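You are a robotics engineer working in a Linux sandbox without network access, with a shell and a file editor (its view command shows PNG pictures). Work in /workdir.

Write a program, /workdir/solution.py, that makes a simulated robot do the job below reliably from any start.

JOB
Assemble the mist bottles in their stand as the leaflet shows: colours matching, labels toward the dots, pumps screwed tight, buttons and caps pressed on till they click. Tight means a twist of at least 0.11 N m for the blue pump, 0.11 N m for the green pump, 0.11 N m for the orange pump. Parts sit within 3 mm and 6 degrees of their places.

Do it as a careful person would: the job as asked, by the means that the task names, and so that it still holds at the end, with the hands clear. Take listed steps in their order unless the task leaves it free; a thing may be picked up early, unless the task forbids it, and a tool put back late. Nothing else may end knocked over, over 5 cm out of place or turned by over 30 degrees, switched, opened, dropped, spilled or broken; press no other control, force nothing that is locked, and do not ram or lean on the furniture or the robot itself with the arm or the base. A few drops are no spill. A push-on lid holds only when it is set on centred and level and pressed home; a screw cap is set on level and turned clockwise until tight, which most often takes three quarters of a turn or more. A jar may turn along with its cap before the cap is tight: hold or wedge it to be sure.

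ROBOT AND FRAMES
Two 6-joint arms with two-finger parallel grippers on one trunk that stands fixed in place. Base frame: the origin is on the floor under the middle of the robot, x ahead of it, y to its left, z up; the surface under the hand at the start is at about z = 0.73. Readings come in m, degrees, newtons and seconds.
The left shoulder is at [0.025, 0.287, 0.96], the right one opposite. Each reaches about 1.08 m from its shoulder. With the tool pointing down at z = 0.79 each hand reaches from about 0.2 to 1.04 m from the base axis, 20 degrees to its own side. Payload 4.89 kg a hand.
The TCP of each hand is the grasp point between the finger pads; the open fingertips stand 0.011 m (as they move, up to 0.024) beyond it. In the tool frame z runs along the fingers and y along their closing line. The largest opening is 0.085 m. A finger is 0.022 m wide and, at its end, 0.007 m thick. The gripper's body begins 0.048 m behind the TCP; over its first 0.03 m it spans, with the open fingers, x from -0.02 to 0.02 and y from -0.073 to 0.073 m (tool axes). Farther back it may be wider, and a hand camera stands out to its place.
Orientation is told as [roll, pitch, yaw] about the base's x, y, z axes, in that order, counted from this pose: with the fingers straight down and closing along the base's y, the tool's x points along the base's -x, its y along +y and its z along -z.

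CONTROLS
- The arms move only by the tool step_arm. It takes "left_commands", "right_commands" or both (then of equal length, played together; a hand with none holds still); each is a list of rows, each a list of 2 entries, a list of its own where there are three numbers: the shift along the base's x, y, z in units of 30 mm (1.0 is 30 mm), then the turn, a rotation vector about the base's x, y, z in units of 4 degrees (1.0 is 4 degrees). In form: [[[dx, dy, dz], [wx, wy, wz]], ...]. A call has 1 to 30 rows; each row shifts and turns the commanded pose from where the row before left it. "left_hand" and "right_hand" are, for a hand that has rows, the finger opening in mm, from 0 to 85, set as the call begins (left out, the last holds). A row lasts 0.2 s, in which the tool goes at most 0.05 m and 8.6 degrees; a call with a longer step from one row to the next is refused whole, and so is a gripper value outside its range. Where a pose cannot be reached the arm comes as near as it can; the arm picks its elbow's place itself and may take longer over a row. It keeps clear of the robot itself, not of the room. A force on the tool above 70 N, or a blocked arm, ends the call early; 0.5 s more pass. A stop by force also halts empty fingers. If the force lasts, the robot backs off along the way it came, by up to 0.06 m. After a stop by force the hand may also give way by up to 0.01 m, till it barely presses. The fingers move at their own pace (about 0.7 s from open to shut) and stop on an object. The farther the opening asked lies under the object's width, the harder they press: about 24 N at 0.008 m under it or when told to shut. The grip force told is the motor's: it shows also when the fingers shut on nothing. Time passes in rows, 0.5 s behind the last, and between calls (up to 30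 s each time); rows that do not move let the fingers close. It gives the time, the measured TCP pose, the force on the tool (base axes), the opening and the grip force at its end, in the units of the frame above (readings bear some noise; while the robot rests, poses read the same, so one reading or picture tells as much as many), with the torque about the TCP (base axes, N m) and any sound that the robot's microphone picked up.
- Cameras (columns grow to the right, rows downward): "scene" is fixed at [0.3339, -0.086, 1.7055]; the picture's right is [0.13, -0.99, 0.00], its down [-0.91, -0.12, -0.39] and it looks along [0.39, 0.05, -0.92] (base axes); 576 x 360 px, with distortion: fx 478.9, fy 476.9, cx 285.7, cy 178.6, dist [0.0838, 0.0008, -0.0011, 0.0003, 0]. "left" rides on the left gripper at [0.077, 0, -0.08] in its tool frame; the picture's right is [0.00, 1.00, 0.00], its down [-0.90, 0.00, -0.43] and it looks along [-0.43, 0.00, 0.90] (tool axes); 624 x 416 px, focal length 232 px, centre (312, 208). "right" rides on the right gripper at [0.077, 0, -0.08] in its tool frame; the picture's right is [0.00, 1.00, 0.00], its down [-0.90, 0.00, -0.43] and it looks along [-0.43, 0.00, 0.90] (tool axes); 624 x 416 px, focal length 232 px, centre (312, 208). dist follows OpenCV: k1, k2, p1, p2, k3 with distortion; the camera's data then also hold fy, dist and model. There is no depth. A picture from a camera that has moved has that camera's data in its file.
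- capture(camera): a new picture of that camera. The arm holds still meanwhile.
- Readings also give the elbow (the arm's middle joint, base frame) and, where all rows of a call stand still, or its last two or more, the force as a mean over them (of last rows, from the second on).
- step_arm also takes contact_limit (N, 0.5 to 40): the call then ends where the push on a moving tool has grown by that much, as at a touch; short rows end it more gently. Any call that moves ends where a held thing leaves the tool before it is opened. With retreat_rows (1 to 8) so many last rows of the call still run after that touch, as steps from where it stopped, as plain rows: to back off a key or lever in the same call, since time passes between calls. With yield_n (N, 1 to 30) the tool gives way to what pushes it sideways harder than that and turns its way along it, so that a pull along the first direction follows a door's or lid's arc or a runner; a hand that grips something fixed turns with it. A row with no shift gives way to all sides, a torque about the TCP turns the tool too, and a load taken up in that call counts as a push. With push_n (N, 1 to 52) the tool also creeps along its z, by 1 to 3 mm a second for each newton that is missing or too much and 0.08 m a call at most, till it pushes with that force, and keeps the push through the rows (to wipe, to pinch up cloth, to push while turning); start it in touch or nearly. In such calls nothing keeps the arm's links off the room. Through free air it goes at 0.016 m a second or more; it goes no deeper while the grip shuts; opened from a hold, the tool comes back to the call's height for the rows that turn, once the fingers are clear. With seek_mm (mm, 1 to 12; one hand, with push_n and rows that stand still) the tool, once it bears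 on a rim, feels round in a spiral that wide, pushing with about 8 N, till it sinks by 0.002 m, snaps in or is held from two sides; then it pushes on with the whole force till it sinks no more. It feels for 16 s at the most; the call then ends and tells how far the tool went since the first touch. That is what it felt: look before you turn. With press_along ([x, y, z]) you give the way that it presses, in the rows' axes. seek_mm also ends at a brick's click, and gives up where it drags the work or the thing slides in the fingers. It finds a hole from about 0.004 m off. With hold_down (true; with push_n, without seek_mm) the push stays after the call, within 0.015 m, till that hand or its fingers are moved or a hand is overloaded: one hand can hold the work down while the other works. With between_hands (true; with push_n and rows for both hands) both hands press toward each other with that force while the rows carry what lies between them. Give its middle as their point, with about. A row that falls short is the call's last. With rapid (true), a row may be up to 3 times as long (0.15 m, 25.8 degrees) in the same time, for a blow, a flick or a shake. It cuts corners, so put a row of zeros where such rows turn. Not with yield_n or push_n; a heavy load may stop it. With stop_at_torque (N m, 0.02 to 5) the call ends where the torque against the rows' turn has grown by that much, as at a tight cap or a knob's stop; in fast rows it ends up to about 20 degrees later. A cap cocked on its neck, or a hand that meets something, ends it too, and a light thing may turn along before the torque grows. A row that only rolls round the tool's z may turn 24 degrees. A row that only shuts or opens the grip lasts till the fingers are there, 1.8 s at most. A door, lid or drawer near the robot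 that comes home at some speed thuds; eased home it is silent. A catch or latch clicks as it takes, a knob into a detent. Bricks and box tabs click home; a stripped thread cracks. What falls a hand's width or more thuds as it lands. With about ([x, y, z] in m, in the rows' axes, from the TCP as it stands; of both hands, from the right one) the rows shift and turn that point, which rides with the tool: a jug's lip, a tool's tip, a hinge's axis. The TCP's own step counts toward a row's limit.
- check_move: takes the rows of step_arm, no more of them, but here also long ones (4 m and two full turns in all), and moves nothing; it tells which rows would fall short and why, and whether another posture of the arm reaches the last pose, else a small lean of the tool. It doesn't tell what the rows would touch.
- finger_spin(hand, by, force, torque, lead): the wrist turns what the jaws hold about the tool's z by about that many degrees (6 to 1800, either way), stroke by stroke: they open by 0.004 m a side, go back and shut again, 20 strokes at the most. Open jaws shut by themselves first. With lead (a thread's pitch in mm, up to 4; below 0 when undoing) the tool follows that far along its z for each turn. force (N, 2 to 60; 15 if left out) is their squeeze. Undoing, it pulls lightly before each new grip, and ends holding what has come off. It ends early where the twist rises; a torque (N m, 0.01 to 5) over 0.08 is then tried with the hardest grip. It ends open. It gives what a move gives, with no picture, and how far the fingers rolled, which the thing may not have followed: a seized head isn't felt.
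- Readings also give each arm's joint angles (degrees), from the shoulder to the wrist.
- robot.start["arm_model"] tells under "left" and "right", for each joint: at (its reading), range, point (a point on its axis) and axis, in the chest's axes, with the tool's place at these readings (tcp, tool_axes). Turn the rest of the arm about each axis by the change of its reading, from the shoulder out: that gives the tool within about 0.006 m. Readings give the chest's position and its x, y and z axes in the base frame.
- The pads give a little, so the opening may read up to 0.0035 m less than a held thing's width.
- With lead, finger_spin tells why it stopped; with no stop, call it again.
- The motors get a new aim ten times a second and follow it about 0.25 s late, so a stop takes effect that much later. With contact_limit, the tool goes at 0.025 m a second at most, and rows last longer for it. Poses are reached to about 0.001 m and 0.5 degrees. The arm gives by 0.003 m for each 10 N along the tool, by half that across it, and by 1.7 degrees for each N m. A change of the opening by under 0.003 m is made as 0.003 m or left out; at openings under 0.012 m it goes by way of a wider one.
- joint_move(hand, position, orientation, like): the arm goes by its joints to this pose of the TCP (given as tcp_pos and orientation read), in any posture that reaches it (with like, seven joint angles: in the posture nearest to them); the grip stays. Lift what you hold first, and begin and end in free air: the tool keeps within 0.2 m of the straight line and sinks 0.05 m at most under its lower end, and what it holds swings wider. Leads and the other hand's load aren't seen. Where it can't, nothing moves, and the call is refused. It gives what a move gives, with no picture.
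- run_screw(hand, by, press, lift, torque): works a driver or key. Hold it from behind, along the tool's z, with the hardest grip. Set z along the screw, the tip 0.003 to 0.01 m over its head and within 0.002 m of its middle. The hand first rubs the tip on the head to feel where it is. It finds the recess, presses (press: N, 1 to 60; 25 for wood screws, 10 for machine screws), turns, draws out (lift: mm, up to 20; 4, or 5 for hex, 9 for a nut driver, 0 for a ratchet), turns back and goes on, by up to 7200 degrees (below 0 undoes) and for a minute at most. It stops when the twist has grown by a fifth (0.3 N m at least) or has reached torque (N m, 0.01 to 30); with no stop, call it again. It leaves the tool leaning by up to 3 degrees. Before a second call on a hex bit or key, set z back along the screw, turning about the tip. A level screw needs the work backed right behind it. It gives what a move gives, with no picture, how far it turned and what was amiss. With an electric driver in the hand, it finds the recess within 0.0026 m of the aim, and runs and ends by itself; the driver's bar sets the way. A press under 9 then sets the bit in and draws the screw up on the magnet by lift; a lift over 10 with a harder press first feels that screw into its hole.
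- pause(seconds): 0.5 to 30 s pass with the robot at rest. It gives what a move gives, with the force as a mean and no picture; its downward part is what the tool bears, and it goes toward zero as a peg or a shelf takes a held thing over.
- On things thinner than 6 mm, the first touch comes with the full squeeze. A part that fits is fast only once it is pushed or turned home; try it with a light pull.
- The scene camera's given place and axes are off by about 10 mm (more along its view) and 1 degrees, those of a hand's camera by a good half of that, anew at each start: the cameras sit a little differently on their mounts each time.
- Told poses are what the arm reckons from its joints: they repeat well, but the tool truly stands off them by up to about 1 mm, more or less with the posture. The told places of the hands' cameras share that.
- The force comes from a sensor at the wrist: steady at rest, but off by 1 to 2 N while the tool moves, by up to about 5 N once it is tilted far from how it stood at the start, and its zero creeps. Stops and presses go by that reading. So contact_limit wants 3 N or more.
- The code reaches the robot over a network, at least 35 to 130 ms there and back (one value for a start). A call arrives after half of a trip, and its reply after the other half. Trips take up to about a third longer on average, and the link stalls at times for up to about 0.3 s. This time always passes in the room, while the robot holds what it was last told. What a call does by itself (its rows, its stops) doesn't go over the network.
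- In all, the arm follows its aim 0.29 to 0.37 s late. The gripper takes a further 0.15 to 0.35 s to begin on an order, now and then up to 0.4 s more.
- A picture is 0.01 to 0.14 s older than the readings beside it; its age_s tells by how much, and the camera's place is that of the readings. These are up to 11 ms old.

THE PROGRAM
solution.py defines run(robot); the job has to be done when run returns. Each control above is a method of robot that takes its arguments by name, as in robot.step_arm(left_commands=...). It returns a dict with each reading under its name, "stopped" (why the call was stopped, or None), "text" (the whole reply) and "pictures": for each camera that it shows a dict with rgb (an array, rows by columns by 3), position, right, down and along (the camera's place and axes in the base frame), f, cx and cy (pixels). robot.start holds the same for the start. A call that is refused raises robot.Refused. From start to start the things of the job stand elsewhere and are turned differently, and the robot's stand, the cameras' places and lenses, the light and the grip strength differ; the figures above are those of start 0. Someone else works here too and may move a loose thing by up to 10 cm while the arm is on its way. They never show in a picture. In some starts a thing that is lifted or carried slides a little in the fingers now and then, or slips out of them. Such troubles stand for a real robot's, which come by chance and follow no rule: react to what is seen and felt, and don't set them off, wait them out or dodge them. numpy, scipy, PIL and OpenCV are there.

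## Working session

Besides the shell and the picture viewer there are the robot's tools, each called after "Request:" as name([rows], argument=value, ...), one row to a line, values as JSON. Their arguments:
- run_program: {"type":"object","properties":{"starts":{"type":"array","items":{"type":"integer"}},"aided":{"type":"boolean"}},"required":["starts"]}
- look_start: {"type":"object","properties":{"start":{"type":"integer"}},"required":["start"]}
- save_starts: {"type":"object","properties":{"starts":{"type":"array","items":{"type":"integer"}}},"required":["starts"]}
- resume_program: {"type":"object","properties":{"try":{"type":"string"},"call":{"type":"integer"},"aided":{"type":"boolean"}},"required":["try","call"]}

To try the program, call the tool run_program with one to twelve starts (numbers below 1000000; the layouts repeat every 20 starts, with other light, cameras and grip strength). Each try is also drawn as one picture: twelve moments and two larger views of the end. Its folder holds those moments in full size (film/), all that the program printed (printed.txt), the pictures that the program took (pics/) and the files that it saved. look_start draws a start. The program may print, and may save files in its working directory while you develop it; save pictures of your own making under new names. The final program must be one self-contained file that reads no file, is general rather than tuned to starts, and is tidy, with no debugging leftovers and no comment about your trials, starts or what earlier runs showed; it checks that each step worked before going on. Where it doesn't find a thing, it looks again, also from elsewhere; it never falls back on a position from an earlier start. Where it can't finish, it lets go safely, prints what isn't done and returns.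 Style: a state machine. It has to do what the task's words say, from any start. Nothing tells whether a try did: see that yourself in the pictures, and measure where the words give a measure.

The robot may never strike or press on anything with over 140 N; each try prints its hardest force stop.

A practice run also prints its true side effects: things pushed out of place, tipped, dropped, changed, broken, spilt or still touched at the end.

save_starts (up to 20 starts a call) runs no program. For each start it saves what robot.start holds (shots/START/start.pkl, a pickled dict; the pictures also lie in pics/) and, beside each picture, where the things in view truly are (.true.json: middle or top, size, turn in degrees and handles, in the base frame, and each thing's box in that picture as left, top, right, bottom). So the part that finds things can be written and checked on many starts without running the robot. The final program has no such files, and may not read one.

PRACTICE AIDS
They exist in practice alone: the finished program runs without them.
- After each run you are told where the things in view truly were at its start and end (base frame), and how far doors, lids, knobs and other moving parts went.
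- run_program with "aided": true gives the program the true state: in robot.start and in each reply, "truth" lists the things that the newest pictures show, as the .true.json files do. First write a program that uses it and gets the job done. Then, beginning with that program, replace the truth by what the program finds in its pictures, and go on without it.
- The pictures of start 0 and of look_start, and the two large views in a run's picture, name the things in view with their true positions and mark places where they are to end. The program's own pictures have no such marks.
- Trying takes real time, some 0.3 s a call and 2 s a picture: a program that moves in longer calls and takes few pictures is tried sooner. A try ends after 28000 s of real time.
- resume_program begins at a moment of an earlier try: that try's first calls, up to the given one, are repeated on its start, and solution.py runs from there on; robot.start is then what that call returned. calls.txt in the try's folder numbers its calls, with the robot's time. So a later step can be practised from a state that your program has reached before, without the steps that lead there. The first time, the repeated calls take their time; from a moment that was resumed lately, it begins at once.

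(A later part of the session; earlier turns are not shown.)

View /tmp/s135.png

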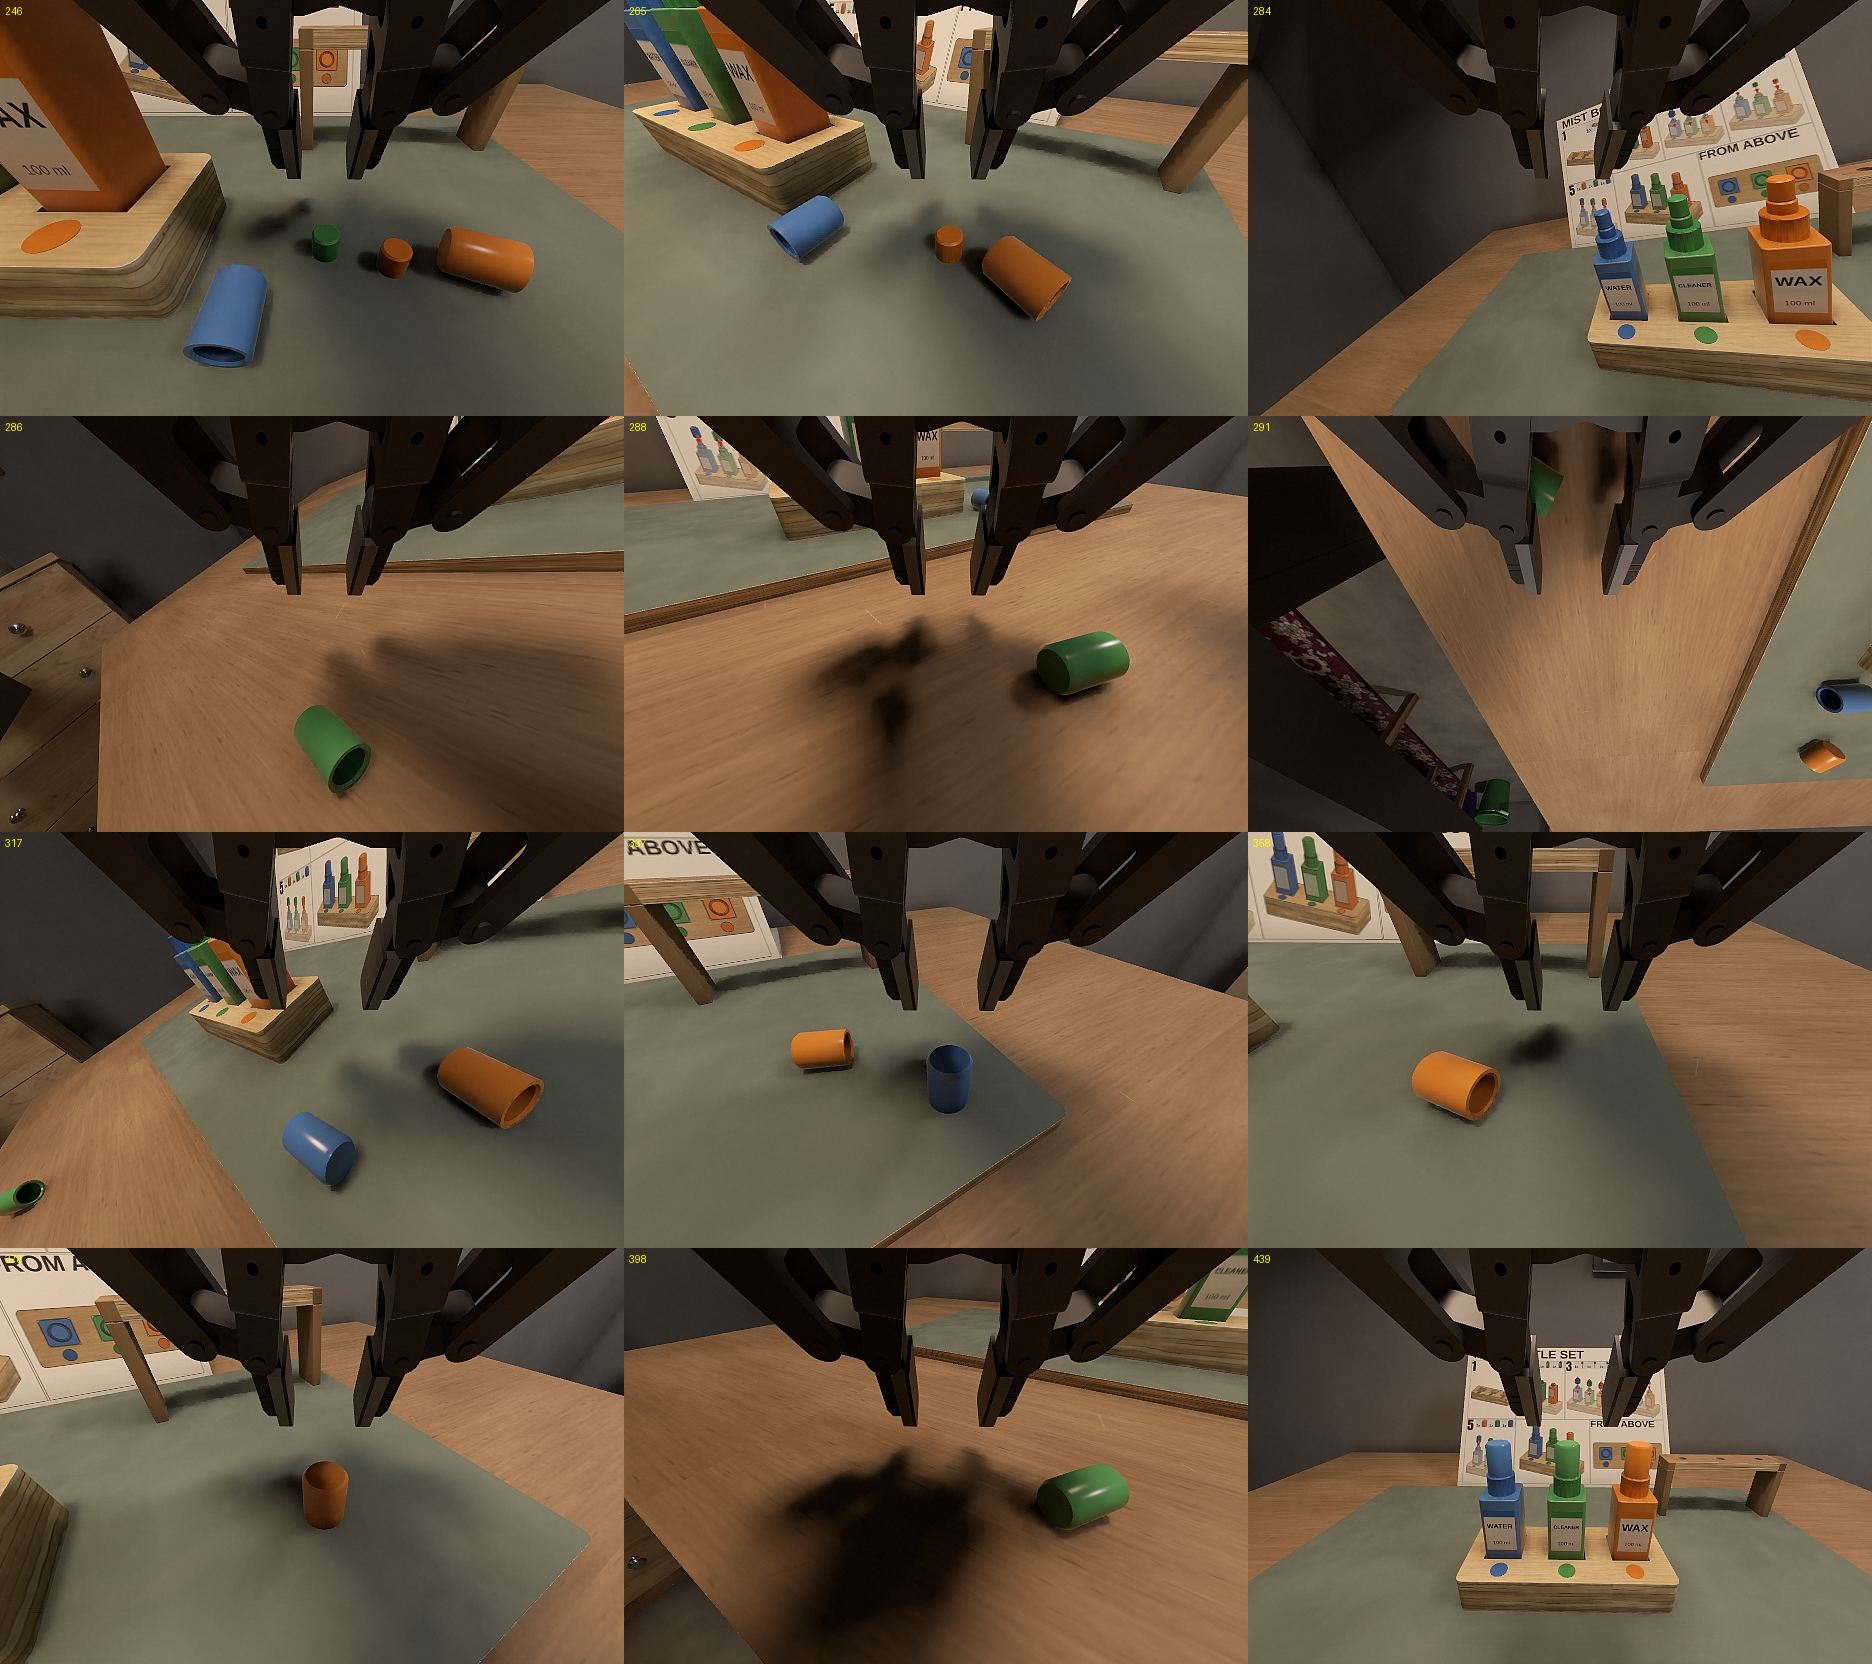

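```bash
cd /workdir/runs; for d in 037_start* 038_start*; do echo "== $d: $(tr '\n' '|' < $d/printed.txt)"; done; cd /workdir; python -m py_compile solution.py && echo compiled; python dev/lint.py solution.py; grep -n -i -E "open\(|pickle|truth|imwrite|imread|debug|start [0-9]|trial" solution.py; grep -n "^import\|^from" solution.py; ls -la solution.py; ls runs/038_start149
```

```text
== 037_start124: The orange bottle has slid in the fingers.|All three bottles are assembled.|
== 037_start125: FIT: the left arm was stopped: stopped in row 16 (left hand): the held thing left the tool; the commanded pose is now the measured one|The green bottle has slipped out of the fingers.|The orange bottle has slid in the fingers.|The green cap is not where it was seen.|All three bottles are assembled.|
== 037_start126: All three bottles are assembled.|
== 037_start127: There is no room to take the green cap.|There is no room to take the blue cap.|There is no room to take the green cap.|There is no room to take the blue cap.|All three bottles are assembled.|
== 037_start128: The orange bottle has slid in the fingers.|The blue button is not where it was seen.|All three bottles are assembled.|
== 037_start129: All three bottles are assembled.|
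== 037_start130: SET_DOWN: the right arm was stopped: stopped in row 6 (right hand): the held thing left the tool; the commanded pose is now the measured one|The green cap has slipped out of the fingers.|All three bottles are assembled.|
== 037_start131: All three bottles are assembled.|
== 037_start132: FIT: the right arm was stopped: stopped in row 5 (right hand): the held thing left the tool; the commanded pose is now the measured one|The orange pump has slipped out of the fingers.|The orange pump has slid in the fingers.|The orange button may have moved.|The orange button is not where it was seen.|All three bottles are assembled.|
== 037_start133: The blue cap is not where it was seen.|All three bottles are assembled.|
== 037_start134: All three bottles are assembled.|
== 037_start139: All three bottles are assembled.|
== 038_start135: The green cap may have moved.|The green cap is not where it was seen.|All three bottles are assembled.|
== 038_start136: All three bottles are assembled.|
== 038_start137: The green button has slid in the fingers.|All three bottles are assembled.|
== 038_start138: SET_DOWN: the right arm was stopped: stopped in row 16 (right hand): the held thing left the tool; the commanded pose is now the measured one|The blue cap has slipped out of the fingers.|All three bottles are assembled.|
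== 038_start140: All three bottles are assembled.|
== 038_start141: The blue button has slid in the fingers.|All three bottles are assembled.|
== 038_start142: All three bottles are assembled.|
== 038_start143: All three bottles are assembled.|
== 038_start144: The green cap has slid in the fingers.|All three bottles are assembled.|
== 038_start146: The green button is not where it was seen.|All three bottles are assembled.|
== 038_start147: The blue button is not where it was seen.|There is no room to take the green cap.|There is no room to take the blue cap.|There is no room to take the green cap.|There is no room to take the blue cap.|PICK: the green cap is not in the hand|The green cap is not where it was seen.|All three bottles are assembled.|
== 038_start149: The green button may have moved.|The green button is not where it was seen.|All three bottles are assembled.|
compiled
unused top []
tool_pose shadows {'roll', 'pitch', 'yaw'}
measured shadows {'roll', 'pitch', 'yaw'}
move UNDEFINED {'opening', 'settle', 'step'}
follow shadows {'yaw'}
rest_tool shadows {'pitch'}
endings shadows {'pitch'}
bracing_tools shadows {'pitch', 'yaw'}
calibrate shadows {'roll', 'pitch', 'yaw'}
attrs never read set()
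6:import copy
7:import enum
8:import itertools
9:from collections import namedtuple
11:import cv2
12:import numpy as np
13:from scipy.ndimage import gaussian_filter, uniform_filter1d
14:from scipy.spatial.transform import Rotation
-rw-r--r-- 1 agent agent 100967 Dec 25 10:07 solution.py
calls.txt
film
film.png
pics
printed.txt
solution.py
```

```bash
cd /workdir; cmp solution.py runs/038_start149/solution.py && cmp solution.py runs/037_start124/solution.py && echo same; grep -n -A22 "def move" solution.py | head -60
```

```text
same
450:    def move(self, *stops, opening=None, step=45.0, settle=0):
451-        """Go through the stops in free air."""
452-        options, tools, last = {}, [], self.aim
453-        if opening is not None:
454-            options[f"{self.name}_hand"] = self.opening = float(opening)
455-        for stop in stops:
456-            tools += [last] * bool(tools) + list(self.path(last, stop, step, 8.0))
457-            last = stop
458-        tools += [last] * settle
459-        for first in range(0, len(tools), 30):
460-            stopped = self.step(np.array(tools[first:first + 30]), **options)
461-            if stopped:
462-                self.aim = self.measured()
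463-                raise Setback(f"the {self.name} arm was stopped: {stopped}")
464-        if length(place(self.measured()) - place(last)) > 12:
465-            self.aim = self.measured()
466-            raise Setback(f"the {self.name} arm did not arrive")
467-
468-    def feel(self, goal, force=TOUCH_FORCE, step=4.0):
469-        """Go slowly on a straight line until something is touched; tell the way that is left."""
470-        way = unit(place(goal) - place(self.aim))
471-        at_rest = self.read("contact_force")
472-        left = (place(goal) - place(self.aim)) @ way
```

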